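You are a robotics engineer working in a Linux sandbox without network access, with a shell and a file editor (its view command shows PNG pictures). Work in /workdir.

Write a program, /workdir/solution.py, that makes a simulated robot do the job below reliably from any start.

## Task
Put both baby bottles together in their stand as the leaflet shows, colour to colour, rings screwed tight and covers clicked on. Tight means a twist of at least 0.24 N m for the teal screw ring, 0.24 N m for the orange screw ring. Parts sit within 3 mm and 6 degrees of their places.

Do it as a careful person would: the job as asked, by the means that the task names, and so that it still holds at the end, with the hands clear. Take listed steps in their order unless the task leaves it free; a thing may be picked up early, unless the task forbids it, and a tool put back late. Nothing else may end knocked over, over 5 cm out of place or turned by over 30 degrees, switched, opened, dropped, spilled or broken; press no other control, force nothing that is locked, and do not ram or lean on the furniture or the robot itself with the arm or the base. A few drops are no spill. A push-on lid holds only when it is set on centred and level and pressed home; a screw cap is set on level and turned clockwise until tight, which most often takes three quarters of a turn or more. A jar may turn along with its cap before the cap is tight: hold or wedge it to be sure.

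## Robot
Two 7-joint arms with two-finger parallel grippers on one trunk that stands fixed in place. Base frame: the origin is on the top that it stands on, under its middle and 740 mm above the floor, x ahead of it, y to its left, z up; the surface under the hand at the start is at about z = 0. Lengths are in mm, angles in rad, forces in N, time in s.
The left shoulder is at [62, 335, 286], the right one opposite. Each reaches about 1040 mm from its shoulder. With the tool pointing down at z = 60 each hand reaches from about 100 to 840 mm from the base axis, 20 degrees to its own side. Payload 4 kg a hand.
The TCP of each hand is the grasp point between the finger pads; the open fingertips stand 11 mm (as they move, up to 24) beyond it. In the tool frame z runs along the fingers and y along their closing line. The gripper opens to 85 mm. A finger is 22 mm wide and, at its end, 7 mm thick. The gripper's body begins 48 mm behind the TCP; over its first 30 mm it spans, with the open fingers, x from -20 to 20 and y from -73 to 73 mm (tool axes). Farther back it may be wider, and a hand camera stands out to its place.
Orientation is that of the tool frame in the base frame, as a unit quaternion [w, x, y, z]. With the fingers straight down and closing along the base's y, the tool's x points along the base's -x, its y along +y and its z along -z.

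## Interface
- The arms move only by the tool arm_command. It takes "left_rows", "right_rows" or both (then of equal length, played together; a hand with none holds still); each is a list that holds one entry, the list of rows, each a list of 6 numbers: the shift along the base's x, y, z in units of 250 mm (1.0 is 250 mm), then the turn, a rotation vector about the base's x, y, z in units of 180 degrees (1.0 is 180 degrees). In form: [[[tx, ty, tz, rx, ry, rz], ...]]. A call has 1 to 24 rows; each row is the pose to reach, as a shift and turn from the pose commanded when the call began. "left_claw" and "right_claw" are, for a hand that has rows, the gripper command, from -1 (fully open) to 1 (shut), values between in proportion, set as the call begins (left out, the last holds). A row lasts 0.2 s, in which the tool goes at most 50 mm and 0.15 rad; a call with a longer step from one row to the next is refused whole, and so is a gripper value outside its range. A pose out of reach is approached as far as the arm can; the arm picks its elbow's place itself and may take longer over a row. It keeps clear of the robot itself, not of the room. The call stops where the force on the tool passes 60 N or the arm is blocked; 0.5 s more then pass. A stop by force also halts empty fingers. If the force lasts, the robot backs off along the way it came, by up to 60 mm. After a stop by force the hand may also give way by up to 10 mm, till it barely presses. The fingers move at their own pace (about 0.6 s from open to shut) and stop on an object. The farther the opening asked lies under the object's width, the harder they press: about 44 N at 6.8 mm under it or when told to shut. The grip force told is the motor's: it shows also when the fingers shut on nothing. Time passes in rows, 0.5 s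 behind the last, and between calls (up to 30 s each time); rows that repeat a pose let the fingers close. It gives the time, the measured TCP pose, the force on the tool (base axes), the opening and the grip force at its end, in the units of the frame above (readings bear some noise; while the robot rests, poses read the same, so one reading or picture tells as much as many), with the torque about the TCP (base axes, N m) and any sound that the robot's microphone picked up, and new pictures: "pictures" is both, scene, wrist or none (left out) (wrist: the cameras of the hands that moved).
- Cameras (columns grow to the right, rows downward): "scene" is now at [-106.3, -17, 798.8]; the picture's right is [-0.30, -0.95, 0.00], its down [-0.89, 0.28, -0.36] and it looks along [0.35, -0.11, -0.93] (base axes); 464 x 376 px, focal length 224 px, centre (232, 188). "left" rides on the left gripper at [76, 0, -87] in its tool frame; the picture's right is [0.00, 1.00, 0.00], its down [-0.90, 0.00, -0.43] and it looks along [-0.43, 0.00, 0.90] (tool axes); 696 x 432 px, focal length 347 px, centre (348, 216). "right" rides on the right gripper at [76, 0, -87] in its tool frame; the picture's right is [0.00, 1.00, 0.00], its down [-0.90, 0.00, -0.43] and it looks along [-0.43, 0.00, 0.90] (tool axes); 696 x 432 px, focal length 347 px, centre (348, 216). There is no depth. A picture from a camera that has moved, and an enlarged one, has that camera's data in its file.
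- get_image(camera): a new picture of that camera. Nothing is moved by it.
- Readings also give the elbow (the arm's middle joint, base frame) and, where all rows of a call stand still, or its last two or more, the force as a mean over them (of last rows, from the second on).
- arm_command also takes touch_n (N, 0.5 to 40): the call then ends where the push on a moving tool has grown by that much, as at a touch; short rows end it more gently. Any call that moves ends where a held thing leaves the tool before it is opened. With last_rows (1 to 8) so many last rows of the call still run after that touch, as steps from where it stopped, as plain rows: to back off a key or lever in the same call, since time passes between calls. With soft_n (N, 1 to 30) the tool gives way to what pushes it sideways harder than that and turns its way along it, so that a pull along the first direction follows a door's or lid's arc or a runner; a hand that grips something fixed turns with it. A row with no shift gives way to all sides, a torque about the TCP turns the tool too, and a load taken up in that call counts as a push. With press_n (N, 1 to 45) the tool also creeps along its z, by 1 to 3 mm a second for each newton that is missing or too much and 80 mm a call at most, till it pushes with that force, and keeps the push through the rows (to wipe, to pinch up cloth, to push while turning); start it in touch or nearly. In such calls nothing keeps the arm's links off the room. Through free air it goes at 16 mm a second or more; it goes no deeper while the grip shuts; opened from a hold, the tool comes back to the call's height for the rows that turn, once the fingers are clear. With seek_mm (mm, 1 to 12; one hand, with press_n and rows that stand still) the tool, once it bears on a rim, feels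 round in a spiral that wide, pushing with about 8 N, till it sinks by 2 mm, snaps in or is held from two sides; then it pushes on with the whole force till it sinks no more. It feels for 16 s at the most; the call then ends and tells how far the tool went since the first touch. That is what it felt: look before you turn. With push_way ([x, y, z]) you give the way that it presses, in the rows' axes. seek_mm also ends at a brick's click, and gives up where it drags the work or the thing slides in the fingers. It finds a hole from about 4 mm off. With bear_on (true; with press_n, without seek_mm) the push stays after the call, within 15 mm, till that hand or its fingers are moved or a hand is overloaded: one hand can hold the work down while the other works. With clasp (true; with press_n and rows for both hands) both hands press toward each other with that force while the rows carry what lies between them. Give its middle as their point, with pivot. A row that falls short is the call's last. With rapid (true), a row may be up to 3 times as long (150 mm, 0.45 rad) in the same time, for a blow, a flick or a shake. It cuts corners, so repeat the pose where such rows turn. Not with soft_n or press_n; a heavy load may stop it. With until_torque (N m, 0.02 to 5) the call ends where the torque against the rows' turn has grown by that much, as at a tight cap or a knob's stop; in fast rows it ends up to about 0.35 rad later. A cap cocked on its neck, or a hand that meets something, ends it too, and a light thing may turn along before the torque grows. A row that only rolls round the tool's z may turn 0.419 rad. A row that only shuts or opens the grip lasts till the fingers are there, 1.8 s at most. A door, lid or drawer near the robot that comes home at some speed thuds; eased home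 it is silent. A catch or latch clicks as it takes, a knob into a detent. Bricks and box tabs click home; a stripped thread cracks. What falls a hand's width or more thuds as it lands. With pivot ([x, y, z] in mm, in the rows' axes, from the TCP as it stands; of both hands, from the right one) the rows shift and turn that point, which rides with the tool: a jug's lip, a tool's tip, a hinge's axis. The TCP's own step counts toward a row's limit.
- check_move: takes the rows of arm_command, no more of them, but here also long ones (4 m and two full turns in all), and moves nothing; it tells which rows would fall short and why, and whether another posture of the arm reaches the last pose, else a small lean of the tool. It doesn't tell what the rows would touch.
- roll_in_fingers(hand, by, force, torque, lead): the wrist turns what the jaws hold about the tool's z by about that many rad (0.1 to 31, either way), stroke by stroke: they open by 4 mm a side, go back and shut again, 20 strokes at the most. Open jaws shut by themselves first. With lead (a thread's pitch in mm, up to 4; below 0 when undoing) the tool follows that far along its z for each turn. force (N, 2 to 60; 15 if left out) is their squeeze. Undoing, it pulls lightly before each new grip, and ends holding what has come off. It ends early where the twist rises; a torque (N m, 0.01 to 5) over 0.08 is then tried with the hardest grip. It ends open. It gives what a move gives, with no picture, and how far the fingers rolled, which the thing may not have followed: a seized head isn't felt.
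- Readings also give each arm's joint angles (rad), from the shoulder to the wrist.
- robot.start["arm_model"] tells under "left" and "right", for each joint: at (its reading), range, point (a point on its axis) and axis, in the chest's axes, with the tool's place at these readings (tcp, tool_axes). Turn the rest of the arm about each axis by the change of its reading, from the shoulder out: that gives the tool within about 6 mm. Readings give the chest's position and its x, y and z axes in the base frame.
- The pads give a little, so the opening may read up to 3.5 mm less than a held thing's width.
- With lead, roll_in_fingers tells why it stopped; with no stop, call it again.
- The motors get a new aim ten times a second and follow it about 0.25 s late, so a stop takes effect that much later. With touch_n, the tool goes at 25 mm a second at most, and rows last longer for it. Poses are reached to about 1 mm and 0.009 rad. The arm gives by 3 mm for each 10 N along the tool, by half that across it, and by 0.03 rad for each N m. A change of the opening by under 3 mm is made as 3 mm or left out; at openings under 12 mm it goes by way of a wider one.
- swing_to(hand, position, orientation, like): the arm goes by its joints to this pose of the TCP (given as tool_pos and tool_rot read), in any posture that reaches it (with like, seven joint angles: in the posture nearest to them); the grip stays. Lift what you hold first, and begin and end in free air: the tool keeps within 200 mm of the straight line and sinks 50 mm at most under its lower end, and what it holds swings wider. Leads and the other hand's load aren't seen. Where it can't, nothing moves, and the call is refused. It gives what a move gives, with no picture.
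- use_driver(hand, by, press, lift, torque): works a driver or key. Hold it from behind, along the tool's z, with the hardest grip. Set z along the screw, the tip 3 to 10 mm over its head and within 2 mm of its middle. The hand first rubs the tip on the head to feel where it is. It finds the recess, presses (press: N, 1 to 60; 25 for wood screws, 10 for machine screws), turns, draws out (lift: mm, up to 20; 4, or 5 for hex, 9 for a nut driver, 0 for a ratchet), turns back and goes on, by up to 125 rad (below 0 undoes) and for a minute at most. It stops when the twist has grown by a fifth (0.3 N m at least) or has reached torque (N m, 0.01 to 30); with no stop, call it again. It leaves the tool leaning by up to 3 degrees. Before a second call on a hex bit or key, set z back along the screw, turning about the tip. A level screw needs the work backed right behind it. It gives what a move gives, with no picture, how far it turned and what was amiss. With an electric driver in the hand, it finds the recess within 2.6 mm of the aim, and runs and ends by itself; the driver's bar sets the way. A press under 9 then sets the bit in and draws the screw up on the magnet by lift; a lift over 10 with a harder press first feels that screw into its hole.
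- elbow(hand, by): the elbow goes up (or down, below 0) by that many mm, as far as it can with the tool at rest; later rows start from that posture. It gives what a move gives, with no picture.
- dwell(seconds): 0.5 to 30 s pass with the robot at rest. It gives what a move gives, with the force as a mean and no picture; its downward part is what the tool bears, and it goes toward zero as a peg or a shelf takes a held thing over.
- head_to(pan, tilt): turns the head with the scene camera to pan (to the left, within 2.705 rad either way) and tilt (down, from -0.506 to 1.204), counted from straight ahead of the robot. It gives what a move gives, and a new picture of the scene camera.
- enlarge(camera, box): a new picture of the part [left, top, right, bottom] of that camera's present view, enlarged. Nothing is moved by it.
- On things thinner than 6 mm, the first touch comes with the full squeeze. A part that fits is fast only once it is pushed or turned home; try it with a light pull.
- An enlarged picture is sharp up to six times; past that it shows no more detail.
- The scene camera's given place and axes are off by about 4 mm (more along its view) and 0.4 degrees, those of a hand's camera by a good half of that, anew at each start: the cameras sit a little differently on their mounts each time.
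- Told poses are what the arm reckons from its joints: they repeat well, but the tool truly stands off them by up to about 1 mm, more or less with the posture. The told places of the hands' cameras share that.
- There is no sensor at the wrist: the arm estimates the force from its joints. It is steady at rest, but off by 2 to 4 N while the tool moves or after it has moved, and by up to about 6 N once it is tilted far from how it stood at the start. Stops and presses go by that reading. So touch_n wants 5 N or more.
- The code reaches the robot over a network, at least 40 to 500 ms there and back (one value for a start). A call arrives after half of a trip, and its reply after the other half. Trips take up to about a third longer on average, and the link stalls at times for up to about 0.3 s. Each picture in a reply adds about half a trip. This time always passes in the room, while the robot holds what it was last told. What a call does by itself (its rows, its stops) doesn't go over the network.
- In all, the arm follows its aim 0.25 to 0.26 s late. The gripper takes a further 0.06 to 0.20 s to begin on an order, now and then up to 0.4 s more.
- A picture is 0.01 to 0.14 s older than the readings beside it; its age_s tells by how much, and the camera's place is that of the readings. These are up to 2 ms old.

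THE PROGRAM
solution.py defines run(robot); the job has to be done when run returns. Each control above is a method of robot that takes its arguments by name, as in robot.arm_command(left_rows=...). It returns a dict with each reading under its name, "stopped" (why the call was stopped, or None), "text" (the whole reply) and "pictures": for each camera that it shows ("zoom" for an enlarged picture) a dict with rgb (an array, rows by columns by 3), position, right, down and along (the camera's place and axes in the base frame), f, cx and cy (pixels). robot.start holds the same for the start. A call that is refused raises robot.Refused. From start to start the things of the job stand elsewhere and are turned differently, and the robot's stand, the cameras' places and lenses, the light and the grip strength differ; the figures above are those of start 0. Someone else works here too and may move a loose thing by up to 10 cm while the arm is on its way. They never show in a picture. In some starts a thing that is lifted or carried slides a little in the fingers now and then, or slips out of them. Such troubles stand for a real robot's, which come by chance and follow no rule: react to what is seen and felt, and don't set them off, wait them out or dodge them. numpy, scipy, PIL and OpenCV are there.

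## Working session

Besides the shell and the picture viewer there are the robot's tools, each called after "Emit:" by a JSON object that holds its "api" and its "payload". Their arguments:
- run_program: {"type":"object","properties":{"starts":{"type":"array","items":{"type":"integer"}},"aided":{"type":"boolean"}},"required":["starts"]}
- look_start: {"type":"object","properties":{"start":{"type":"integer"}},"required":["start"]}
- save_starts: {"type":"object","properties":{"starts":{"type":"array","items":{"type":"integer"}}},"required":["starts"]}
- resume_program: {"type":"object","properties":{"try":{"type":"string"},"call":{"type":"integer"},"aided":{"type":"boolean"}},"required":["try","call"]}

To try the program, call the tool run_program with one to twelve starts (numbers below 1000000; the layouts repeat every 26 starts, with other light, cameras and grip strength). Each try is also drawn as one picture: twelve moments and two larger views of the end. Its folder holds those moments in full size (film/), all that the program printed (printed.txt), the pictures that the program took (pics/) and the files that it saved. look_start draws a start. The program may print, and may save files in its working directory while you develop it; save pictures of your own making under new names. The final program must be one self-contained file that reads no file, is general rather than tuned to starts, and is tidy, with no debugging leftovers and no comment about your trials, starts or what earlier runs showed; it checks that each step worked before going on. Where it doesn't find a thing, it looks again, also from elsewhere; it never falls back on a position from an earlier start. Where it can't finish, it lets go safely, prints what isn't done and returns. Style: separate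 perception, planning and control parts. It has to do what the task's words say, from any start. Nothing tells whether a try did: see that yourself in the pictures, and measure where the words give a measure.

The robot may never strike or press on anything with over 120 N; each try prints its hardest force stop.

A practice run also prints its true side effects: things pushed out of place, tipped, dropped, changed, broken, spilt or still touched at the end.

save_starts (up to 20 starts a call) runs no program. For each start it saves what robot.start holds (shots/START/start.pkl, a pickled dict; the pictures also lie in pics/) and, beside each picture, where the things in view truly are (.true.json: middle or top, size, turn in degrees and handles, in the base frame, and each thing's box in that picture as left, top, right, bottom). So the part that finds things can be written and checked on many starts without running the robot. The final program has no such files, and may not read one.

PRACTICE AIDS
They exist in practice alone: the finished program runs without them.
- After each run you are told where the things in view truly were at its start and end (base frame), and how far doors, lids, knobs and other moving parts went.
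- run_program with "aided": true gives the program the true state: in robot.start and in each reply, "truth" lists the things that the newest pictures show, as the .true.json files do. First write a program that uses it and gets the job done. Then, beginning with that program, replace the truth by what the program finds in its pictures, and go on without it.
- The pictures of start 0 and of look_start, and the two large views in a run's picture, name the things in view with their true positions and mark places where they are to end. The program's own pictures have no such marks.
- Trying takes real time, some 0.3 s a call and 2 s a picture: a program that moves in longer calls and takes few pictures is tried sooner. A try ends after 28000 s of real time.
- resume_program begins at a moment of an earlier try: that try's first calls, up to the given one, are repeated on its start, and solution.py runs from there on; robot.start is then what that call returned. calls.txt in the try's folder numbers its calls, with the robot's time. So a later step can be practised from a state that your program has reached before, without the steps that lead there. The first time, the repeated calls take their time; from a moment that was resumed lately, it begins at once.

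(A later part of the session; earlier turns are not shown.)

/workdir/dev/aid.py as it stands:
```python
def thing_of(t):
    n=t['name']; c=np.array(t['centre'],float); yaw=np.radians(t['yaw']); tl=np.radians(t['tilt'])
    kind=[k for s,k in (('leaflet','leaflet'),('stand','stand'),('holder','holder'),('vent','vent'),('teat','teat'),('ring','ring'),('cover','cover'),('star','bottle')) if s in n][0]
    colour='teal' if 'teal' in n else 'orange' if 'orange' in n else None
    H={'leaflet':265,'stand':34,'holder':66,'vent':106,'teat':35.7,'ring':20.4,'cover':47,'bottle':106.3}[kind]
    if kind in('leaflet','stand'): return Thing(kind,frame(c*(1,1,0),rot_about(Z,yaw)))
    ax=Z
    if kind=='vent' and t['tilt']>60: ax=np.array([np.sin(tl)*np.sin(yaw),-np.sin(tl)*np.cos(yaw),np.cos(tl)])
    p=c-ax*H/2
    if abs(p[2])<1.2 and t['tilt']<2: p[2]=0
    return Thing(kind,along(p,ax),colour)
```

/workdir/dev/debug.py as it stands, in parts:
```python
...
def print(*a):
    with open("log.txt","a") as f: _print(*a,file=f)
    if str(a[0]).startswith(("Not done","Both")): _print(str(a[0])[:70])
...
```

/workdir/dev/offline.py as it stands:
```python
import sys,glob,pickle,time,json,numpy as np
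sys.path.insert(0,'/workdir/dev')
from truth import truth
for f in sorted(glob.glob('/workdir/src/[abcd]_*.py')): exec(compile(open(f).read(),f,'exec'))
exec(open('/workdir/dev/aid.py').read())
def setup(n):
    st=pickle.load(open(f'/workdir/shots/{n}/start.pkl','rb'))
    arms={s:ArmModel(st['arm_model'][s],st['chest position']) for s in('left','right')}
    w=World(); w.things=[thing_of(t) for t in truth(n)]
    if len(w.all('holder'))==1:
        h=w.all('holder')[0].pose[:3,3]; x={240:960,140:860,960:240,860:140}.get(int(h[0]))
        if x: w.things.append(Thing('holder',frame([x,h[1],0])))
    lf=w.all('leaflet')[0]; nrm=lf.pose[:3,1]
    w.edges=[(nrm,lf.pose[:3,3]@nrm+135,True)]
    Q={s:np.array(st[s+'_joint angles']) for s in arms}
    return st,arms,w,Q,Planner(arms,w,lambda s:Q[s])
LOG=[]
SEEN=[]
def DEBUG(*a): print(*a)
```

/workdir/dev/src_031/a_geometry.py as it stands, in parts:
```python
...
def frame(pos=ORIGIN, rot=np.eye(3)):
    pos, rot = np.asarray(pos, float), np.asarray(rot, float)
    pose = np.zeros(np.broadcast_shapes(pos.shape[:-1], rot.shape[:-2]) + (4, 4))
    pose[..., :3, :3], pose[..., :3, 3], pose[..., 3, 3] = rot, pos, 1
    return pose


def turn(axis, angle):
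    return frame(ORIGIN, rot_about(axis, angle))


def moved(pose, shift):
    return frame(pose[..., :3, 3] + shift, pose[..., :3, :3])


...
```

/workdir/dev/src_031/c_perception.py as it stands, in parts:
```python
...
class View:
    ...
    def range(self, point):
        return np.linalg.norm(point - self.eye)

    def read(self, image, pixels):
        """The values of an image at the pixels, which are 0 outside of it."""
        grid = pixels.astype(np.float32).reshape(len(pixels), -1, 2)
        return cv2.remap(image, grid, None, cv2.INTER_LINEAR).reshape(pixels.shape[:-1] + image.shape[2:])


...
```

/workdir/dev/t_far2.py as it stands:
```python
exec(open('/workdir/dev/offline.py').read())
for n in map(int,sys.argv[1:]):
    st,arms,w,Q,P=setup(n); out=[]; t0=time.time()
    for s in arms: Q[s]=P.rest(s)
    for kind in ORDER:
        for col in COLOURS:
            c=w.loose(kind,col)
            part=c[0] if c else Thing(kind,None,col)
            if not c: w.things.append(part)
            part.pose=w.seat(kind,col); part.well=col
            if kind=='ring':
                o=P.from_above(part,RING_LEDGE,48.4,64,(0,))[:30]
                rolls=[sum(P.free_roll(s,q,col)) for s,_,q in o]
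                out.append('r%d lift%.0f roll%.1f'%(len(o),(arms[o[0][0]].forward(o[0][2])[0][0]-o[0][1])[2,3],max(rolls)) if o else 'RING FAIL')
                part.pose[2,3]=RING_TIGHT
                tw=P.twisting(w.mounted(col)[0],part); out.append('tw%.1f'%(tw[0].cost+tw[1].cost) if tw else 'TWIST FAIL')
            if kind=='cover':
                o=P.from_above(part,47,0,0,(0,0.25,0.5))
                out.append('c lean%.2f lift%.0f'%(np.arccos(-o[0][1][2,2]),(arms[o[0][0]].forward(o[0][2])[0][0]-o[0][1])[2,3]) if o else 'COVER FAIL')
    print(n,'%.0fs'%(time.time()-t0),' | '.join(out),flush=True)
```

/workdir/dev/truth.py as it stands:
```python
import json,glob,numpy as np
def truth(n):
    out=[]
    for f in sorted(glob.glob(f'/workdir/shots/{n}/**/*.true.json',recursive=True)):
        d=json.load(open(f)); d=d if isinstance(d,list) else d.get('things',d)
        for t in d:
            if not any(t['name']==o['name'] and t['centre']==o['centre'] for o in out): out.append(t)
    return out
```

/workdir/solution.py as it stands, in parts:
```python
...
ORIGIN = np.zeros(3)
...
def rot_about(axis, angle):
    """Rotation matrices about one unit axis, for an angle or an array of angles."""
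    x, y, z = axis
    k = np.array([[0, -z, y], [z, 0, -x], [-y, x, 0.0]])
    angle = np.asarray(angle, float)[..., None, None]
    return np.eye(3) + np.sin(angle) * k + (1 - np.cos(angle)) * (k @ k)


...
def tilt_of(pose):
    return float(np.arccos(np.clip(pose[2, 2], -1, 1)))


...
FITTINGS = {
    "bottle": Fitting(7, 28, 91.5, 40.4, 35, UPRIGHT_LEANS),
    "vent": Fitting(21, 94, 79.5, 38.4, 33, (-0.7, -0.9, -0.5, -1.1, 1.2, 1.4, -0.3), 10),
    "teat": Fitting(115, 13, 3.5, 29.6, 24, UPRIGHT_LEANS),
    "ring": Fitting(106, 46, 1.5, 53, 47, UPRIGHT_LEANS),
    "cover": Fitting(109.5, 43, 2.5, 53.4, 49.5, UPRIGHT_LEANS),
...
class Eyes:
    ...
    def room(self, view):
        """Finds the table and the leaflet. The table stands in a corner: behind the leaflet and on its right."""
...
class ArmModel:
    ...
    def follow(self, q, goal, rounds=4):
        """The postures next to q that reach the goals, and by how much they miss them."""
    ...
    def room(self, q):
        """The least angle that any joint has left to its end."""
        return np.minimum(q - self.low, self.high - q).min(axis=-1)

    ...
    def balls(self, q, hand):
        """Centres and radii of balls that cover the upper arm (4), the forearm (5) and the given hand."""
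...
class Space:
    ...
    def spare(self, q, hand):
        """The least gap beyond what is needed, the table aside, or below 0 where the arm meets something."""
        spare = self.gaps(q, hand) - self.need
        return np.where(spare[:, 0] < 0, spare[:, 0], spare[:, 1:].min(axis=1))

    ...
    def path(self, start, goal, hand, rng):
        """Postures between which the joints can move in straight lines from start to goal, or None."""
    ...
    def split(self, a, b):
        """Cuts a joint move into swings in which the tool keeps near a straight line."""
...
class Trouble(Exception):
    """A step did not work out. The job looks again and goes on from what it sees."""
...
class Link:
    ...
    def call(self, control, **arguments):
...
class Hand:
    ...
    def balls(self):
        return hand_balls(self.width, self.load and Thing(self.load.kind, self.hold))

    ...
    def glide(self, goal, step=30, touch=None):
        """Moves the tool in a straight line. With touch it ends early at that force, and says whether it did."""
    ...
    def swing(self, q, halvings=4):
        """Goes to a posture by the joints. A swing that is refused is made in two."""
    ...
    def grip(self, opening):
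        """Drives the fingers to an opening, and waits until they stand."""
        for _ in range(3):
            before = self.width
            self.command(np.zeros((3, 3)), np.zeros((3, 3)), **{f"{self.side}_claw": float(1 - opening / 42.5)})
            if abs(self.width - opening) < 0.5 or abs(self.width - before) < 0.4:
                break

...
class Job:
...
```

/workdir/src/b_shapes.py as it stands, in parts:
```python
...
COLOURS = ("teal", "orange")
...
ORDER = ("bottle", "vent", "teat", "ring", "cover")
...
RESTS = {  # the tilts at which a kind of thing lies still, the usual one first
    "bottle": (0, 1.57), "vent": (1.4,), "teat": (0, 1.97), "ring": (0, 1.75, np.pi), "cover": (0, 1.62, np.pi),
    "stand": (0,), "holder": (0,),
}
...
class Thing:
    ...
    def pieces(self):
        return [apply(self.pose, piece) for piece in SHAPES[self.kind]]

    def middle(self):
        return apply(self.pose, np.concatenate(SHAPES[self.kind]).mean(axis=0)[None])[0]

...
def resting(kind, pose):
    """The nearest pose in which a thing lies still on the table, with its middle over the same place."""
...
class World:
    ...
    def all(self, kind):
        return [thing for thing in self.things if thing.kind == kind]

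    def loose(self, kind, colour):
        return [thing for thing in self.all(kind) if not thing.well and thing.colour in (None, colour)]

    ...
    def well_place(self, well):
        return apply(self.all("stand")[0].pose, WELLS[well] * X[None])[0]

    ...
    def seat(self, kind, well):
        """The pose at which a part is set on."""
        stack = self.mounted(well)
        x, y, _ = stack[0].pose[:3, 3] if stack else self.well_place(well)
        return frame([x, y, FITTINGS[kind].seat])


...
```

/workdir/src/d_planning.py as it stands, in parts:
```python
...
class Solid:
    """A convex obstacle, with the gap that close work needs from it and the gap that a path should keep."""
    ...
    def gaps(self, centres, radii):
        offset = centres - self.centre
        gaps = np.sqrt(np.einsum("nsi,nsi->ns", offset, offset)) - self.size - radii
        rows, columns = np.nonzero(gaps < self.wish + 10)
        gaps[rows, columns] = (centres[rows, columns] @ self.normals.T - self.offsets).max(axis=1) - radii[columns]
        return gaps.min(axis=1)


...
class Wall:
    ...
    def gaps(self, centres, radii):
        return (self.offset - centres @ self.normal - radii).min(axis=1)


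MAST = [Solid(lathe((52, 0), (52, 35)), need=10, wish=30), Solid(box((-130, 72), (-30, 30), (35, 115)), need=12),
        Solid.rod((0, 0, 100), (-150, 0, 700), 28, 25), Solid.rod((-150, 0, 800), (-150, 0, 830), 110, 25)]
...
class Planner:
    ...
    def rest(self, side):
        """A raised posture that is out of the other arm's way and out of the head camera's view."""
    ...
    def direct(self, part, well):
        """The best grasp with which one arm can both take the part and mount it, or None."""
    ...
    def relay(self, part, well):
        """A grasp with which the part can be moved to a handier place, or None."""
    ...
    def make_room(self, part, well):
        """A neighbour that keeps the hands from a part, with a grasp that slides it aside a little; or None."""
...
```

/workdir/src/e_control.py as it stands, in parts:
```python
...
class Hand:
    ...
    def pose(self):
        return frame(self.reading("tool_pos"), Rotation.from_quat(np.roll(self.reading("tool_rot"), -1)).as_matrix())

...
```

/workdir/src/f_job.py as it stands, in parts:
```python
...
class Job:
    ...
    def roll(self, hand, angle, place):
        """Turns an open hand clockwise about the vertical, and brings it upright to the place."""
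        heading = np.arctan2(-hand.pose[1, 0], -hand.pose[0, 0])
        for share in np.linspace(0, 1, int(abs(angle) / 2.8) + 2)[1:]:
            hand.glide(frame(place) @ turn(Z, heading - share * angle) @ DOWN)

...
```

```bash
cd /workdir/dev; cat > t_drop.py <<'E'
exec(open('/workdir/dev/offline.py').read())
rng=np.random.default_rng(int(sys.argv[1])); import collections; res=collections.defaultdict(list)
for it in range(int(sys.argv[2])):
    n=int(rng.integers(26)); st,arms,w,Q,P=setup(n)
    for s in arms: Q[s]=P.rest(s)
    kind,tilt=[(k,t) for k in ORDER for t in RESTS[k] if t>0][rng.integers(7)]; well=COLOURS[rng.integers(2)]
    for k,c in [(k,c) for k in ORDER for c in COLOURS]:
        l=w.loose(k,c)
        if not l: l=[Thing(k,frame([500,0,0]),None if k in('vent','teat') else c)]; w.things+=l
        if (k,c)==(kind,well): part=l[0]; break
        l[0].pose=w.seat(k,c); l[0].well=c
    a,b=part.middle(),w.well_place(well)
    while True:
        p=a+rng.random()*(b-a)+rng.normal(0,50,3); pose=resting(kind,turn(Z,rng.random()*6.28)@turn(Y,tilt)); pose=moved(pose,(p-Thing(kind,pose).middle())*(1,1,0))
        pts=np.concatenate(Thing(kind,pose).pieces()); pts=np.r_[pts,(pts+np.roll(pts,48,0))/2]
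        S=[Solid(pc,rot=t.pose[:3,:3]) for t in w.things if t is not part for pc in t.pieces()]+MAST
        gap=min(s.gaps(pts[None],np.zeros(len(pts)))[0] for s in S)
        if gap>0 and all(p@nn<o-30 for nn,o,_ in w.edges): break
    part.pose=pose; t0=time.time()
    g=P.direct(part,well); how='direct'
    if not g: g=P.relay(part,well); how='relay' if g and g.shove is None else 'shove'
    if not g: g=P.make_room(part,well); how='room'; g=g and g[0]
    if not g: how='FAIL'
    res[kind,round(tilt,2)].append(how)
    if how!='direct': print(n,kind,round(tilt,2),p[:2].round(),'gap %.0f'%gap,how,g and g.key[2],'%.0fs'%(time.time()-t0),flush=True)
for k,v in sorted(res.items()): print(k,dict(collections.Counter(v)))
E
export OMP_NUM_THREADS=1; (timeout 560 python3 t_drop.py 1 50 > /tmp/a.txt 2>&1 &  timeout 560 python3 t_drop.py 2 50 > /tmp/b.txt 2>&1; wait); cat /tmp/a.txt /tmp/b.txt | cut -c1-110
```

```text
11 cover 1.62 [493.  16.] gap 4 FAIL None 5s
3 teat 1.97 [ 752. -133.] gap 56 relay ('belly', np.float64(2.4)) 2s
8 vent 1.4 [946.  47.] gap 14 room 0.6 6s
10 ring 3.14 [ 724. -200.] gap 4 relay ('belly', np.float64(2.8)) 2s
4 teat 1.97 [683. -94.] gap 33 relay ('belly', np.float64(2.0)) 2s
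8 ring 3.14 [336.  -3.] gap 18 relay ('belly', np.float64(2.8)) 22s
15 teat 1.97 [300.   1.] gap 60 relay ('belly', np.float64(2.0)) 2s
25 ring 3.14 [174. -55.] gap 3 relay ('belly', np.float64(2.8)) 2s
7 teat 1.97 [498. -71.] gap 5 FAIL None 5s
23 ring 3.14 [ 146. -178.] gap 45 relay ('belly', np.float64(2.8)) 14s
2 ring 3.14 [ 514. -199.] gap 18 relay ('belly', np.float64(2.8)) 3s
13 ring 3.14 [790. -24.] gap 64 relay ('belly', np.float64(2.8)) 2s
0 cover 3.14 [ 134. -166.] gap 18 relay ('belly', np.float64(2.8)) 2s
14 ring 3.14 [442.  17.] gap 45 relay ('belly', np.float64(2.8)) 21s
21 cover 3.14 [383. 272.] gap 45 relay ('belly', np.float64(2.8)) 2s
16 ring 3.14 [677.  96.] gap 45 relay ('belly', np.float64(2.8)) 2s
2 teat 1.97 [571. -20.] gap 0 relay ('belly', np.float64(-2.0)) 2s
14 ring 3.14 [453. -49.] gap 45 relay ('belly', np.float64(2.8)) 34s
16 ring 1.75 [652. -53.] gap 5 relay ('belly', np.float64(-2.0)) 3s
10 ring 3.14 [ 587. -187.] gap 45 relay ('belly', np.float64(2.8)) 20s
20 cover 3.14 [487.  78.] gap 36 relay ('belly', np.float64(2.8)) 35s
('bottle', 1.57) {'direct': 8}
('cover', 1.62) {'FAIL': 1, 'direct': 3}
('cover', 3.14) {'relay': 3}
('ring', 1.75) {'direct': 10, 'relay': 1}
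('ring', 3.14) {'relay': 10}
('teat', 1.97) {'direct': 4, 'relay': 4, 'FAIL': 1}
('vent', 1.4) {'direct': 4, 'room': 1}
7 cover 3.14 [348. 153.] gap 86 relay ('belly', np.float64(2.8)) 16s
22 cover 1.62 [712. -33.] gap 45 relay ('belly', np.float64(-2.4)) 3s
8 cover 3.14 [632.  62.] gap 26 relay ('belly', np.float64(2.8)) 13s
11 ring 3.14 [508. -51.] gap 7 relay ('belly', np.float64(2.8)) 2s
4 vent 1.4 [ 609. -274.] gap 3 relay (0.5, 3.141592653589793) 2s
0 cover 3.14 [ 118. -215.] gap 33 relay ('belly', np.float64(2.8)) 2s
12 cover 3.14 [369. -93.] gap 48 relay ('belly', np.float64(2.8)) 14s
9 cover 3.14 [564. 113.] gap 48 relay ('belly', np.float64(2.8)) 14s
6 bottle 1.57 [575. -66.] gap 33 relay ('belly', np.float64(-1.2)) 2s
18 ring 3.14 [ 604. -179.] gap 2 relay ('belly', np.float64(-2.4)) 2s
0 teat 1.97 [ 153. -109.] gap 1 relay ('belly', np.float64(1.6)) 2s
13 vent 1.4 [583. 198.] gap 8 relay (0.5, 3.141592653589793) 2s
19 bottle 1.57 [464. -39.] gap 3 relay ('belly', np.float64(2.8)) 2s
12 cover 3.14 [ 364. -127.] gap 45 relay ('belly', np.float64(2.8)) 3s
12 cover 3.14 [618.  63.] gap 76 relay ('belly', np.float64(2.8)) 3s
25 cover 3.14 [369.  -6.] gap 45 relay ('belly', np.float64(-2.4)) 20s
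8 ring 3.14 [436. -77.] gap 90 relay ('belly', np.float64(2.8)) 38s
19 ring 3.14 [469. 105.] gap 10 relay ('belly', np.float64(2.8)) 5s
14 ring 3.14 [491. -33.] gap 40 relay ('belly', np.float64(2.8)) 35s
7 teat 1.97 [536.  40.] gap 10 relay ('belly', np.float64(2.4)) 2s
22 vent 1.4 [439.  14.] gap 7 relay (0, 0) 3s
('bottle', 1.57) {'direct': 11, 'relay': 2}
('cover', 1.62) {'relay': 1, 'direct': 6}
('cover', 3.14) {'relay': 8}
('ring', 1.75) {'direct': 3}
('ring', 3.14) {'relay': 5}
('teat', 1.97) {'direct': 4, 'relay': 2}
('vent', 1.4) {'direct': 5, 'relay': 3}
```

```bash
cd /workdir; cat > dev/inject.py <<'E'
# fault injection (dev only): drops some parts on their way
INJ={}
_travel,_init2=Job.travel,Job.__init__
def init2(self,robot):
    _init2(self,robot); rng=INJ['rng']=np.random.default_rng(int(robot.start['pictures']['scene']['rgb'].sum())+SEED)
    INJ['plan']={k:int(rng.integers(2)) for k in rng.choice(KINDS,min(NDROP,len(KINDS)),replace=False)}; INJ['seen']={}
    print('INJECT plan',{str(k):v for k,v in INJ['plan'].items()})
def travel(self,hand,q):
    part=hand.load; rng=INJ['rng']
    if part and part.kind in INJ['plan'] and inspect.stack()[2].function=='mount':
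        s=INJ['seen'].setdefault(part.kind,[])
        if part not in s: s.append(part)
        if s.index(part)==INJ['plan'][part.kind]:
            del INJ['plan'][part.kind]
            space=self.planner.space(hand.side); way=[hand.joints]+space.path(hand.joints,q,hand.balls(),self.planner.rng)
            u=rng.choice([0,rng.random(),rng.random(),rng.uniform(0.7,0.999)])*(len(way)-1); i=int(u)
            for p in way[1:i+1]+([way[i]+(u-i)*(way[i+1]-way[i])] if u>i+0.05 else []): hand.swing(p)
            for _ in range(60):
                a=rng.random()*6.28; ax=np.array([np.cos(a),np.sin(a),0]); tilt=rng.choice([0.2,rng.uniform(0,1.0)]); b=rng.random()*6.28; sh=rng.uniform(0,50)*np.array([np.cos(b),np.sin(b),0])
                g=[frame(hand.pose[:3,3]+k*sh,rot_about(ax,t)@hand.pose[:3,:3]) for k,t in((0,tilt/2),(0,tilt),(1,tilt+0.2))]
                qq=hand.joints; ok=True
                for x in g:
                    qq,m=hand.arm.follow(qq,x[None],8); ok=ok and m[0]<1.5 and space.spare(qq,hand.balls())[0]>8 and hand.arm.room(qq)[0]>0.1
                if ok: break
            else: tilt,sh,g=0,ORIGIN,None
            w=hand.width
            if g: hand.glide(g[1])
            print('INJECT drop',part,'at',hand.pose[:3,3].round(),'tilt %.1f'%tilt_of(hand.pose@hand.hold),'[%.0f]'%self.link.readings['clock'])
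            sc=np.array([[1/3],[2/3],[1],[1]])
            self.link.call('arm_command',**{hand.side+'_rows':[np.c_[sc*sh/250,sc*(0.2 if g else 0)*ax/np.pi].tolist()],hand.side+'_claw':float(1-min(85,w+(45 if part.kind in('vent','teat') else 25))/42.5)})
            hand.grip(FITTINGS[part.kind].squeeze)
            raise Trouble(f"the {part} slipped out of the {hand.side} hand")
    return _travel(self,hand,q)
Job.travel,Job.__init__=travel,init2
E
cat dev/build.sh; cat > dev/build_inj.sh <<'E'
# usage: build_inj.sh SEED NDROP "kinds"
cd /workdir; (cat src/[a-f]_*.py dev/debug.py; echo "SEED,NDROP,KINDS=$1,$2,'$3'.split()"; cat dev/inject.py) > solution.py; python3 -m py_compile solution.py
E
sh dev/build_inj.sh 1 3 "bottle vent teat ring cover"
```

```text
cd /workdir; cat src/[a-f]_*.py dev/debug.py > solution.py; python -m pyflakes solution.py 2>/dev/null; python -c "import solution"
```

Emit:
{"api": "run_program", "payload": {"starts": [113,114,117,118,119,120,121,122,123,126,127,128], "aided": true}}

```text
start 113: the program ran to its end; ended at 1308 s after 759 calls; force stops 0; side effects: none; picture: runs/032_start113/film.png
truly, at the start (base frame, mm): bottle stand middle [651.0, -25.0, 17.0], turned 173.0 degrees; teal star bottle middle [871.0, 36.0, 53.0], turned -136.0 degrees; vent tube middle [627.0, 174.0, 12.0], turned -7.0 degrees; bottle teat middle [694.0, 109.0, 18.0], turned -52.0 degrees; orange star bottle middle [488.0, -80.0, 53.0], turned -136.0 degrees; vent tube middle [303.0, -56.0, 12.0], turned 78.0 degrees; bottle teat middle [225.0, -141.0, 18.0], turned -113.0 degrees; teal screw ring middle [749.0, 261.0, 10.0], turned 5.0 degrees; teal bottle cover middle [786.0, 150.0, 24.0], turned 118.0 degrees; orange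 screw ring middle [338.0, 18.0, 10.0], turned -92.0 degrees; orange bottle cover middle [486.0, 114.0, 24.0], turned -120.0 degrees; bottle leaflet middle [704.0, -252.0, 133.0], turned -175.0 degrees; tube holder middle [240.0, 25.0, 33.0], turned 90.0 degrees
truly, at the end (base frame, mm): bottle stand middle [652.0, -25.0, 17.0], turned 172.0 degrees; teal star bottle middle [700.0, -31.0, 61.0], turned 70.0 degrees; vent tube middle [603.0, -18.0, 74.0], turned 54.0 degrees; bottle teat middle [383.0, 4.0, 18.0], turned -6.0 degrees; orange star bottle middle [604.0, -18.0, 60.0], turned -99.0 degrees; vent tube middle [700.0, -32.0, 74.0], turned -64.0 degrees; bottle teat middle [700.0, -32.0, 133.0], turned 139.0 degrees; teal screw ring middle [700.0, -31.0, 111.0], turned 29.0 degrees; teal bottle cover middle [786.0, 150.0, 24.0], turned 118.0 degrees; orange screw ring middle [383.0, -4.0, 19.0], turned 147.0 degrees; orange bottle cover middle [486.0, 114.0, 24.0], turned -120.0 degrees
Not done: the teat of the orange bottle, the ring of the orange bottle

start 114: the program ran to its end; ended at 1409 s after 775 calls; force stops 0; side effects: none; picture: runs/032_start114/film.png
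truly, at the start (base frame, mm): bottle stand middle [633.0, -60.0, 17.0], turned 3.0 degrees; teal star bottle middle [339.0, -102.0, 53.0], turned 89.0 degrees; vent tube middle [433.0, 38.0, 12.0], turned 42.0 degrees; bottle teat middle [696.0, -200.0, 18.0], turned 73.0 degrees; orange star bottle middle [579.0, 115.0, 53.0], turned -22.0 degrees; vent tube middle [834.0, -63.0, 12.0], turned -17.0 degrees; bottle teat middle [493.0, -132.0, 18.0], turned 29.0 degrees; teal screw ring middle [606.0, -221.0, 10.0], turned -96.0 degrees; teal bottle cover middle [196.0, -164.0, 24.0], turned -51.0 degrees; orange screw ring middle [779.0, -208.0, 10.0], turned 11.0 degrees; orange bottle cover middle [750.0, 40.0, 24.0], turned 55.0 degrees; bottle leaflet middle [484.0, 292.0, 133.0], turned 2.0 degrees; tube holder middle [240.0, -25.0, 33.0], turned -90.0 degrees
truly, at the end (base frame, mm): bottle stand middle [634.0, -60.0, 17.0], turned 3.0 degrees; teal star bottle middle [587.0, -62.0, 61.0], turned -20.0 degrees; orange star bottle middle [683.0, -59.0, 61.0], turned 159.0 degrees; vent tube middle [587.0, -63.0, 74.0], turned -65.0 degrees; teal screw ring middle [587.0, -62.0, 111.0], turned -30.0 degrees; teal bottle cover middle [587.0, -62.0, 133.0], turned -32.0 degrees; orange screw ring middle [683.0, -59.0, 111.0], turned -4.0 degrees; orange bottle cover middle [683.0, -59.0, 133.0], turned 53.0 degrees
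Both bottles are put together.

start 117: the program ran to its end; ended at 1389 s after 1007 calls; force stops 0; side effects: none; picture: runs/032_start117/film.png
truly, at the start (base frame, mm): bottle stand middle [689.0, 188.0, 17.0], turned 172.0 degrees; teal star bottle middle [528.0, 57.0, 53.0], turned -34.0 degrees; vent tube middle [602.0, 40.0, 12.0], turned -180.0 degrees; bottle teat middle [703.0, 3.0, 18.0], turned -168.0 degrees; orange star bottle middle [415.0, 41.0, 53.0], turned 115.0 degrees; vent tube middle [272.0, -133.0, 12.0], turned -172.0 degrees; bottle teat middle [262.0, 114.0, 18.0], turned 22.0 degrees; teal screw ring middle [789.0, -25.0, 10.0], turned -72.0 degrees; teal bottle cover middle [622.0, -53.0, 24.0], turned 133.0 degrees; orange screw ring middle [370.0, 239.0, 10.0], turned -123.0 degrees; orange bottle cover middle [124.0, 103.0, 24.0], turned -69.0 degrees; tube holder middle [240.0, 25.0, 33.0], turned 90.0 degrees; bottle leaflet middle [584.0, -291.0, 133.0], turned -173.0 degrees
truly, at the end (base frame, mm): bottle stand middle [689.0, 188.0, 17.0], turned 171.0 degrees; teal star bottle middle [737.0, 181.0, 61.0], turned -162.0 degrees; vent tube middle [641.0, 195.0, 75.0], turned 155.0 degrees; bottle teat middle [737.0, 180.0, 133.0], turned 90.0 degrees; orange star bottle middle [642.0, 196.0, 61.0], turned 109.0 degrees; vent tube middle [737.0, 180.0, 74.0], turned -48.0 degrees; bottle teat middle [642.0, 195.0, 134.0], turned 50.0 degrees; teal screw ring middle [737.0, 181.0, 111.0], turned 3.0 degrees; teal bottle cover middle [622.0, -53.0, 24.0], turned 133.0 degrees; orange screw ring middle [335.0, 182.0, 10.0], turned -41.0 degrees; orange bottle cover middle [124.0, 103.0,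 24.0], turned -69.0 degrees
Not done: the ring of the orange bottle, the cover of the teal bottle,

start 118: the program ran to its end; ended at 296 s after 163 calls; force stops 0; side effects: none; picture: runs/032_start118/film.png
truly, at the start (base frame, mm): bottle stand middle [591.0, -121.0, 17.0], turned -96.0 degrees; teal star bottle middle [459.0, 72.0, 53.0], turned -12.0 degrees; vent tube middle [306.0, 108.0, 12.0], turned 23.0 degrees; bottle teat middle [340.0, -151.0, 18.0], turned -61.0 degrees; orange star bottle middle [655.0, 130.0, 53.0], turned -106.0 degrees; vent tube middle [635.0, -281.0, 12.0], turned 21.0 degrees; bottle teat middle [684.0, -110.0, 18.0], turned -23.0 degrees; teal screw ring middle [369.0, -44.0, 10.0], turned 90.0 degrees; teal bottle cover middle [469.0, -228.0, 24.0], turned 26.0 degrees; orange screw ring middle [819.0, -185.0, 10.0], turned 54.0 degrees; orange bottle cover middle [744.0, 66.0, 24.0], turned 81.0 degrees; bottle leaflet middle [584.0, 292.0, 133.0], turned -3.0 degrees; tube holder middle [240.0, -25.0, 33.0], turned -90.0 degrees
truly, at the end (base frame, mm): bottle stand middle [634.0, -91.0, 17.0], turned -111.0 degrees; teal star bottle middle [652.0, -44.0, 61.0], turned -58.0 degrees; vent tube middle [306.0, 108.0, 12.0], turned 23.0 degrees; bottle teat middle [340.0, -151.0, 18.0], turned -61.0 degrees; orange star bottle middle [586.0, -63.0, 38.0], turned -111.0 degrees; vent tube middle [635.0, -281.0, 12.0], turned 21.0 degrees; bottle teat middle [691.0, -111.0, 18.0], turned -35.0 degrees; teal screw ring middle [369.0, -44.0, 10.0], turned 90.0 degrees; teal bottle cover middle [469.0, -228.0, 24.0], turned 26.0 degrees; orange screw ring middle [819.0, -185.0, 10.0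], turned 54.0 degrees; orange bottle cover middle [744.0, 66.0, 24.0], turned 81.0 degrees
Not done: the bottle of the orange bottle, the vent of the teal bottle

start 119: the program ran to its end; ended at 1177 s after 570 calls; force stops 0; side effects: none; picture: runs/032_start119/film.png
truly, at the start (base frame, mm): bottle stand middle [196.0, 142.0, 17.0], turned 50.0 degrees; teal star bottle middle [430.0, -158.0, 53.0], turned -109.0 degrees; vent tube middle [412.0, 245.0, 12.0], turned 180.0 degrees; bottle teat middle [356.0, 211.0, 18.0], turned 93.0 degrees; orange star bottle middle [262.0, -50.0, 53.0], turned -156.0 degrees; vent tube middle [120.0, -196.0, 12.0], turned 38.0 degrees; bottle teat middle [302.0, -263.0, 18.0], turned -17.0 degrees; teal screw ring middle [260.0, -144.0, 10.0], turned 36.0 degrees; teal bottle cover middle [429.0, 125.0, 24.0], turned -134.0 degrees; orange screw ring middle [409.0, -478.0, 10.0], turned 122.0 degrees; orange bottle cover middle [426.0, -283.0, 24.0], turned -136.0 degrees; bottle leaflet middle [623.0, -61.0, 133.0], turned -83.0 degrees; tube holder middle [325.0, 310.0, 33.0], turned 180.0 degrees; tube holder middle [325.0, -410.0, 33.0], turned 180.0 degrees
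truly, at the end (base frame, mm): bottle stand middle [196.0, 143.0, 17.0], turned 48.0 degrees; teal star bottle middle [164.0, 108.0, 61.0], turned -35.0 degrees; bottle teat middle [164.0, 107.0, 133.0], turned -13.0 degrees; orange star bottle middle [228.0, 180.0, 61.0], turned -106.0 degrees; vent tube middle [228.0, 180.0, 75.0], turned 73.0 degrees; bottle teat middle [228.0, 180.0, 134.0], turned -61.0 degrees; teal screw ring middle [164.0, 108.0, 111.0], turned 178.0 degrees; teal bottle cover middle [429.0, 125.0, 24.0], turned -134.0 degrees; orange screw ring middle [409.0, -478.0, 10.0], turned 122.0 degrees; orange bottle cover middle [426.0, -283.0, 24.0], turned -136.0 degrees
Not done: the ring of the teal bottle, the ring of the orange bottle,

start 120: the program ran to its end; ended at 2114 s after 1212 calls; force stops 0; side effects: none; picture: runs/032_start120/film.png
truly, at the start (base frame, mm): bottle stand middle [589.0, -136.0, 17.0], turned -97.0 degrees; teal star bottle middle [295.0, 63.0, 53.0], turned -16.0 degrees; vent tube middle [183.0, -115.0, 12.0], turned -156.0 degrees; bottle teat middle [379.0, 67.0, 18.0], turned -43.0 degrees; orange star bottle middle [417.0, -44.0, 53.0], turned -166.0 degrees; vent tube middle [857.0, -85.0, 12.0], turned -101.0 degrees; bottle teat middle [550.0, 14.0, 18.0], turned 164.0 degrees; teal screw ring middle [405.0, -178.0, 10.0], turned 109.0 degrees; teal bottle cover middle [321.0, -28.0, 24.0], turned -88.0 degrees; orange screw ring middle [761.0, 27.0, 10.0], turned 33.0 degrees; orange bottle cover middle [711.0, -67.0, 24.0], turned -62.0 degrees; bottle leaflet middle [471.0, 257.0, 133.0], turned 14.0 degrees; tube holder middle [240.0, -25.0, 33.0], turned -90.0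 degrees
truly, at the end (base frame, mm): bottle stand middle [589.0, -133.0, 17.0], turned -101.0 degrees; teal star bottle middle [598.0, -86.0, 61.0], turned 126.0 degrees; vent tube middle [580.0, -180.0, 74.0], turned -35.0 degrees; orange star bottle middle [580.0, -179.0, 61.0], turned -80.0 degrees; teal bottle cover middle [598.0, -86.0, 133.0], turned 56.0 degrees; orange bottle cover middle [580.0, -179.0, 133.0], turned -81.0 degrees
Both bottles are put together.

start 121: the program ran to its end; ended at 1291 s after 682 calls; force stops 0; side effects: none; picture: runs/032_start121/film.png
truly, at the start (base frame, mm): bottle stand middle [579.0, -212.0, 17.0], turned -94.0 degrees; teal star bottle middle [318.0, -60.0, 53.0], turned -172.0 degrees; vent tube middle [354.0, 63.0, 12.0], turned -68.0 degrees; bottle teat middle [99.0, -171.0, 18.0], turned -35.0 degrees; orange star bottle middle [552.0, -55.0, 53.0], turned -46.0 degrees; vent tube middle [767.0, -247.0, 12.0], turned -104.0 degrees; bottle teat middle [467.0, 9.0, 18.0], turned 83.0 degrees; teal screw ring middle [469.0, -178.0, 10.0], turned -31.0 degrees; teal bottle cover middle [574.0, 47.0, 24.0], turned 124.0 degrees; orange screw ring middle [709.0, -46.0, 10.0], turned -4.0 degrees; orange bottle cover middle [688.0, 54.0, 24.0], turned -140.0 degrees; bottle leaflet middle [521.0, 251.0, 133.0], turned -7.0 degrees; tube holder middle [190.0, -25.0, 33.0], turned -90.0 degrees
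truly, at the end (base frame, mm): bottle stand middle [579.0, -211.0, 17.0], turned -94.0 degrees; teal star bottle middle [583.0, -163.0, 61.0], turned 37.0 degrees; bottle teat middle [577.0, -259.0, 133.0], turned 18.0 degrees; orange star bottle middle [577.0, -258.0, 61.0], turned -167.0 degrees; teal bottle cover middle [583.0, -163.0, 133.0], turned 96.0 degrees; orange screw ring middle [577.0, -258.0, 111.0], turned 43.0 degrees; orange bottle cover middle [391.0, -132.0, 27.0], turned 5.0 degrees
Not done: the cover of the orange bottle

start 122: the program ran to its end; ended at 1179 s after 656 calls; force stops 0; side effects: none; picture: runs/032_start122/film.png
truly, at the start (base frame, mm): bottle stand middle [523.0, -114.0, 17.0], turned -178.0 degrees; teal star bottle middle [375.0, -255.0, 53.0], turned -169.0 degrees; vent tube middle [461.0, 70.0, 12.0], turned 6.0 degrees; bottle teat middle [302.0, -13.0, 18.0], turned 24.0 degrees; orange star bottle middle [373.0, -125.0, 53.0], turned -108.0 degrees; vent tube middle [646.0, -260.0, 12.0], turned 51.0 degrees; bottle teat middle [691.0, -161.0, 18.0], turned -110.0 degrees; teal screw ring middle [256.0, -108.0, 10.0], turned -27.0 degrees; teal bottle cover middle [550.0, 11.0, 24.0], turned -163.0 degrees; orange screw ring middle [776.0, -66.0, 10.0], turned 50.0 degrees; orange bottle cover middle [812.0, 66.0, 24.0], turned 57.0 degrees; bottle leaflet middle [573.0, 278.0, 133.0], turned 1.0 degrees; tube holder middle [190.0, -25.0, 33.0], turned -90.0 degrees
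truly, at the end (base frame, mm): bottle stand middle [523.0, -113.0, 17.0], turned -177.0 degrees; teal star bottle middle [571.0, -110.0, 61.0], turned 95.0 degrees; vent tube middle [571.0, -111.0, 74.0], turned -83.0 degrees; bottle teat middle [474.0, -116.0, 134.0], turned 15.0 degrees; orange star bottle middle [474.0, -116.0, 61.0], turned -97.0 degrees; vent tube middle [475.0, -116.0, 75.0], turned 38.0 degrees; teal screw ring middle [571.0, -110.0, 111.0], turned 96.0 degrees; teal bottle cover middle [550.0, 11.0, 24.0], turned -163.0 degrees; orange screw ring middle [576.0, -117.0, 138.0], turned 66.0 degrees; orange bottle cover middle [812.0, 66.0, 24.0], turned 57.0 degrees
Not done: the ring of the orange bottle, the cover of the teal bottle,

start 123: the program ran to its end; ended at 640 s after 305 calls; force stops 0; side effects: none; picture: runs/032_start123/film.png
truly, at the start (base frame, mm): bottle stand middle [545.0, 148.0, 17.0], turned 91.0 degrees; teal star bottle middle [626.0, -55.0, 53.0], turned 150.0 degrees; vent tube middle [753.0, -2.0, 12.0], turned -94.0 degrees; bottle teat middle [641.0, 104.0, 18.0], turned 125.0 degrees; orange star bottle middle [517.0, -67.0, 53.0], turned -48.0 degrees; vent tube middle [303.0, 200.0, 12.0], turned 50.0 degrees; bottle teat middle [345.0, -58.0, 18.0], turned 38.0 degrees; teal screw ring middle [846.0, 78.0, 10.0], turned 61.0 degrees; teal bottle cover middle [777.0, 193.0, 24.0], turned 114.0 degrees; orange screw ring middle [248.0, -69.0, 10.0], turned 29.0 degrees; orange bottle cover middle [99.0, 4.0, 24.0], turned -14.0 degrees; bottle leaflet middle [499.0, -254.0, 133.0], turned 172.0 degrees; tube holder middle [240.0, 25.0, 33.0], turned 90.0 degrees
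truly, at the end (base frame, mm): bottle stand middle [544.0, 148.0, 17.0], turned 91.0 degrees; teal star bottle middle [545.0, 100.0, 61.0], turned -179.0 degrees; vent tube middle [753.0, -2.0, 12.0], turned -94.0 degrees; bottle teat middle [641.0, 104.0, 18.0], turned 125.0 degrees; orange star bottle middle [476.0, 50.0, 39.0], turned -39.0 degrees; vent tube middle [303.0, 200.0, 12.0], turned 50.0 degrees; bottle teat middle [345.0, -58.0, 18.0], turned 38.0 degrees; teal screw ring middle [846.0, 78.0, 10.0], turned 61.0 degrees; teal bottle cover middle [777.0, 193.0, 24.0], turned 114.0 degrees; orange screw ring middle [248.0, -69.0, 10.0], turned 29.0 degrees; orange bottle cover middle [99.0, 4.0, 24.0], turned -14.0 degrees
Not done: the bottle of the orange bottle, the vent of the teal bottle

start 126: the program ran to its end; ended at 506 s after 261 calls; force stops 0; side effects: none; picture: runs/032_start126/film.png
truly, at the start (base frame, mm): bottle stand middle [567.0, 38.0, 17.0], turned 27.0 degrees; teal star bottle middle [122.0, -111.0, 53.0], turned -132.0 degrees; vent tube middle [208.0, -151.0, 12.0], turned 4.0 degrees; bottle teat middle [372.0, -66.0, 18.0], turned 69.0 degrees; orange star bottle middle [529.0, -216.0, 53.0], turned -118.0 degrees; vent tube middle [679.0, -182.0, 12.0], turned 113.0 degrees; bottle teat middle [951.0, -36.0, 18.0], turned -73.0 degrees; teal screw ring middle [379.0, 60.0, 10.0], turned -144.0 degrees; teal bottle cover middle [260.0, -17.0, 24.0], turned -14.0 degrees; orange screw ring middle [757.0, -72.0, 10.0], turned -42.0 degrees; orange bottle cover middle [606.0, -86.0, 24.0], turned -90.0 degrees; bottle leaflet middle [454.0, 269.0, 133.0], turned -1.0 degrees; tube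 holder middle [860.0, -25.0, 33.0], turned -90.0 degrees
truly, at the end (base frame, mm): bottle stand middle [567.0, 38.0, 17.0], turned 27.0 degrees; teal star bottle middle [524.0, 15.0, 61.0], turned 42.0 degrees; vent tube middle [611.0, 59.0, 75.0], turned 160.0 degrees; bottle teat middle [524.0, 15.0, 134.0], turned 72.0 degrees; orange star bottle middle [611.0, 60.0, 61.0], turned -120.0 degrees; vent tube middle [524.0, 15.0, 75.0], turned -157.0 degrees; bottle teat middle [897.0, -4.0, 11.0], turned 79.0 degrees; teal screw ring middle [379.0, 60.0, 10.0], turned -144.0 degrees; teal bottle cover middle [260.0, -17.0, 24.0], turned -14.0 degrees; orange screw ring middle [757.0, -72.0, 10.0], turned -42.0 degrees; orange bottle cover middle [606.0, -111.0, 24.0], turned -89.0 degrees
Not done: the teat of the orange bottle, the ring of the teal bottle,

start 127: the program ran to its end; ended at 1758 s after 917 calls; force stops 0; side effects: none; picture: runs/032_start127/film.png
truly, at the start (base frame, mm): bottle stand middle [269.0, -101.0, 17.0], turned -71.0 degrees; teal star bottle middle [414.0, -104.0, 53.0], turned -156.0 degrees; vent tube middle [432.0, 16.0, 12.0], turned 169.0 degrees; bottle teat middle [161.0, -157.0, 18.0], turned 80.0 degrees; orange star bottle middle [162.0, -335.0, 53.0], turned 53.0 degrees; bottle teat middle [219.0, -249.0, 18.0], turned 122.0 degrees; teal screw ring middle [94.0, -113.0, 10.0], turned -5.0 degrees; teal bottle cover middle [404.0, 261.0, 24.0], turned -71.0 degrees; orange screw ring middle [468.0, -203.0, 10.0], turned 40.0 degrees; orange bottle cover middle [424.0, -315.0, 24.0], turned 17.0 degrees; tube holder middle [325.0, -510.0, 33.0], turned -180.0 degrees; bottle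 leaflet middle [639.0, -200.0, 133.0], turned -90.0 degrees; tube holder middle [325.0, 210.0, 33.0], turned -180.0 degrees
truly, at the end (base frame, mm): bottle stand middle [268.0, -101.0, 17.0], turned -71.0 degrees; teal star bottle middle [253.0, -56.0, 61.0], turned 80.0 degrees; bottle teat middle [284.0, -144.0, 134.0], turned -66.0 degrees; orange star bottle middle [283.0, -146.0, 61.0], turned -176.0 degrees; bottle teat middle [252.0, -56.0, 133.0], turned 2.0 degrees; teal screw ring middle [253.0, -56.0, 111.0], turned 72.0 degrees; teal bottle cover middle [404.0, 261.0, 24.0], turned -71.0 degrees; orange screw ring middle [284.0, -144.0, 128.0], turned -114.0 degrees; orange bottle cover middle [424.0, -315.0, 24.0], turned 17.0 degrees
Not done: the ring of the orange bottle, the cover of the teal bottle,

start 128: the program ran to its end; ended at 1074 s after 626 calls; force stops 0; side effects: none; picture: runs/032_start128/film.png
truly, at the start (base frame, mm): bottle stand middle [481.0, 165.0, 17.0], turned 128.0 degrees; teal star bottle middle [340.0, 62.0, 53.0], turned 14.0 degrees; vent tube middle [710.0, 35.0, 12.0], turned -69.0 degrees; bottle teat middle [662.0, 149.0, 18.0], turned -151.0 degrees; orange star bottle middle [439.0, -1.0, 53.0], turned 3.0 degrees; vent tube middle [132.0, 122.0, 12.0], turned -91.0 degrees; bottle teat middle [193.0, 207.0, 18.0], turned 180.0 degrees; teal screw ring middle [589.0, -39.0, 10.0], turned -5.0 degrees; teal bottle cover middle [782.0, 259.0, 24.0], turned 72.0 degrees; orange screw ring middle [321.0, 213.0, 10.0], turned 179.0 degrees; orange bottle cover middle [249.0, 26.0, 24.0], turned 180.0 degrees; bottle leaflet middle [584.0, -251.0, 133.0], turned 177.0 degrees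; tube holder middle [140.0, 25.0, 33.0], turned 90.0 degrees
truly, at the end (base frame, mm): bottle stand middle [481.0, 165.0, 17.0], turned 128.0 degrees; teal star bottle middle [510.0, 126.0, 61.0], turned 29.0 degrees; vent tube middle [509.0, 127.0, 75.0], turned 7.0 degrees; bottle teat middle [509.0, 127.0, 134.0], turned 180.0 degrees; orange star bottle middle [450.0, 202.0, 61.0], turned 15.0 degrees; vent tube middle [451.0, 202.0, 75.0], turned -9.0 degrees; bottle teat middle [451.0, 203.0, 134.0], turned 120.0 degrees; teal screw ring middle [508.0, 128.0, 128.0], turned 146.0 degrees; teal bottle cover middle [785.0, 261.0, 24.0], turned 76.0 degrees; orange screw ring middle [321.0, 213.0, 10.0], turned 179.0 degrees; orange bottle cover middle [249.0, 26.0, 24.0], turned 180.0 degrees
Not done: the ring of the teal bottle, the ring of the orange bottle,
```

```bash
cd /workdir; for d in runs/032_*; do echo "== ${d##*/}"; grep -E "^[0-9]+ s:|CRASH|Error|INJECT drop" $d/log.txt | grep -v -E "is in place|took a twist|slipped out of" | sed 's/INJECT drop/DROP/' | cut -c1-90 | awk '{k=$0; sub(/^[0-9]+ s: /,"",k); if(k==p){n++} else {if(n)print "   x" n+1; n=0; print} p=k} END{if(n)print "   x" n+1}'; done
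```

```text
== 032_start113
DROP teat at [695.  83. 158.] tilt 0.2 [268]
357 s: the teat has slipped in or out of the left hand
DROP orange ring at [532.  18. 215.] tilt 0.3 [753]
927 s: the orange ring has slipped in or out of the right hand
   x8
1283 s: the stand or the top of its orange bottle is not where it was
1302 s: no way to take the teat
== 032_start114
DROP vent at [462.   2. 174.] tilt 1.2 [219]
DROP teat at [ 650. -131.  186.] tilt 0.2 [316]
388 s: the fingers missed the teat
DROP orange ring at [ 746. -159.  180.] tilt 0.2 [738]
910 s: the ring has not reached its place yet
   x2
== 032_start117
DROP vent at [318.  64. 218.] tilt 1.0 [155]
DROP orange ring at [579. 179. 217.] tilt 0.2 [563]
873 s: the ring has not reached its place yet
1164 s: the orange ring has slipped in or out of the left hand
   x4
1336 s: the stand or the top of its orange bottle is not where it was
== 032_start118
DROP orange bottle at [ 578. -143.  242.] tilt 0.2 [120]
160 s: the hand met something on its way to the orange bottle
239 s: the bottle has not reached its place yet
264 s: the fingers missed the orange bottle
271 s: no way to take the orange bottle
286 s: the fingers missed the orange bottle
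== 032_start119
DROP vent at [338.  91. 172.] tilt 0.8 [274]
DROP teat at [182. 122. 230.] tilt 0.2 [372]
454 s: the teat has not reached its place yet
   x2
812 s: no room to turn the ring
876 s: the fingers missed the ring
957 s: no room to turn the ring
1020 s: the fingers missed the ring
1102 s: no room to turn the ring
1165 s: the fingers missed the ring
== 032_start120
DROP orange bottle at [435. -52. 234.] tilt 0.2 [139]
DROP vent at [164. -68. 172.] tilt 1.3 [285]
963 s: the teal ring took only -0.23 N m
1607 s: the orange ring took only -0.03 N m
DROP teal cover at [535. -72. 208.] tilt 0.2 [1816]
== 032_start121
DROP teat at [ 210. -192.  131.] tilt 0.1 [437]
DROP orange cover at [685.  54. 135.] tilt 0.2 [1052]
1111 s: the fingers missed the orange cover
1137 s: no way to take the orange cover
1280 s: the fingers missed the orange cover
== 032_start122
DROP teal bottle at [ 564. -116.  233.] tilt 0.8 [105]
DROP teat at [ 608. -121.  213.] tilt 0.2 [309]
DROP orange ring at [ 584. -113.  235.] tilt 0.0 [645]
753 s: the ring has not reached its place yet
   x2
967 s: no way to take the orange ring
   x2
1171 s: the ring has not reached its place yet
== 032_start123
DROP orange bottle at [553.  64. 301.] tilt 0.1 [127]
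224 s: the orange bottle has slipped in or out of the right hand
336 s: the fingers missed the orange bottle
429 s: the bottle has not reached its place yet
   x2
630 s: the orange bottle has slipped in or out of the left hand
== 032_start126
DROP teal bottle at [520.  10. 231.] tilt 0.2 [106]
DROP teat at [919. -36. 138.] tilt 0.5 [426]
443 s: no way to take the teat
   x5
== 032_start127
104 s: the left camera's views of the orange ring do not agree
161 s: the right camera's views of the orange ring do not agree
264 s: the left hand fell short by 28 mm
265 s: the left hand fell short by 53 mm
DROP vent at [331. -62. 241.] tilt 0.2 [517]
DROP teat at [ 159. -155.  137.] tilt 0.3 [614]
DROP orange ring at [ 468. -203.  132.] tilt 0.2 [1139]
1274 s: no place to set the orange ring down
   x4
1408 s: the stand or the top of its orange bottle is not where it was
1547 s: the ring has not reached its place yet
1573 s: no way to take the orange ring
1742 s: the ring has not reached its place yet
== 032_start128
DROP vent at [109.  92. 171.] tilt 1.4 [216]
333 s: the vent does not sit right
DROP teat at [527. 126. 230.] tilt 0.2 [477]
DROP teal ring at [589. -39. 132.] tilt 0.7 [608]
662 s: no place to set the teal ring down
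   x4
696 s: no way to take the teal ring
838 s: the ring has not reached its place yet
   x3
```

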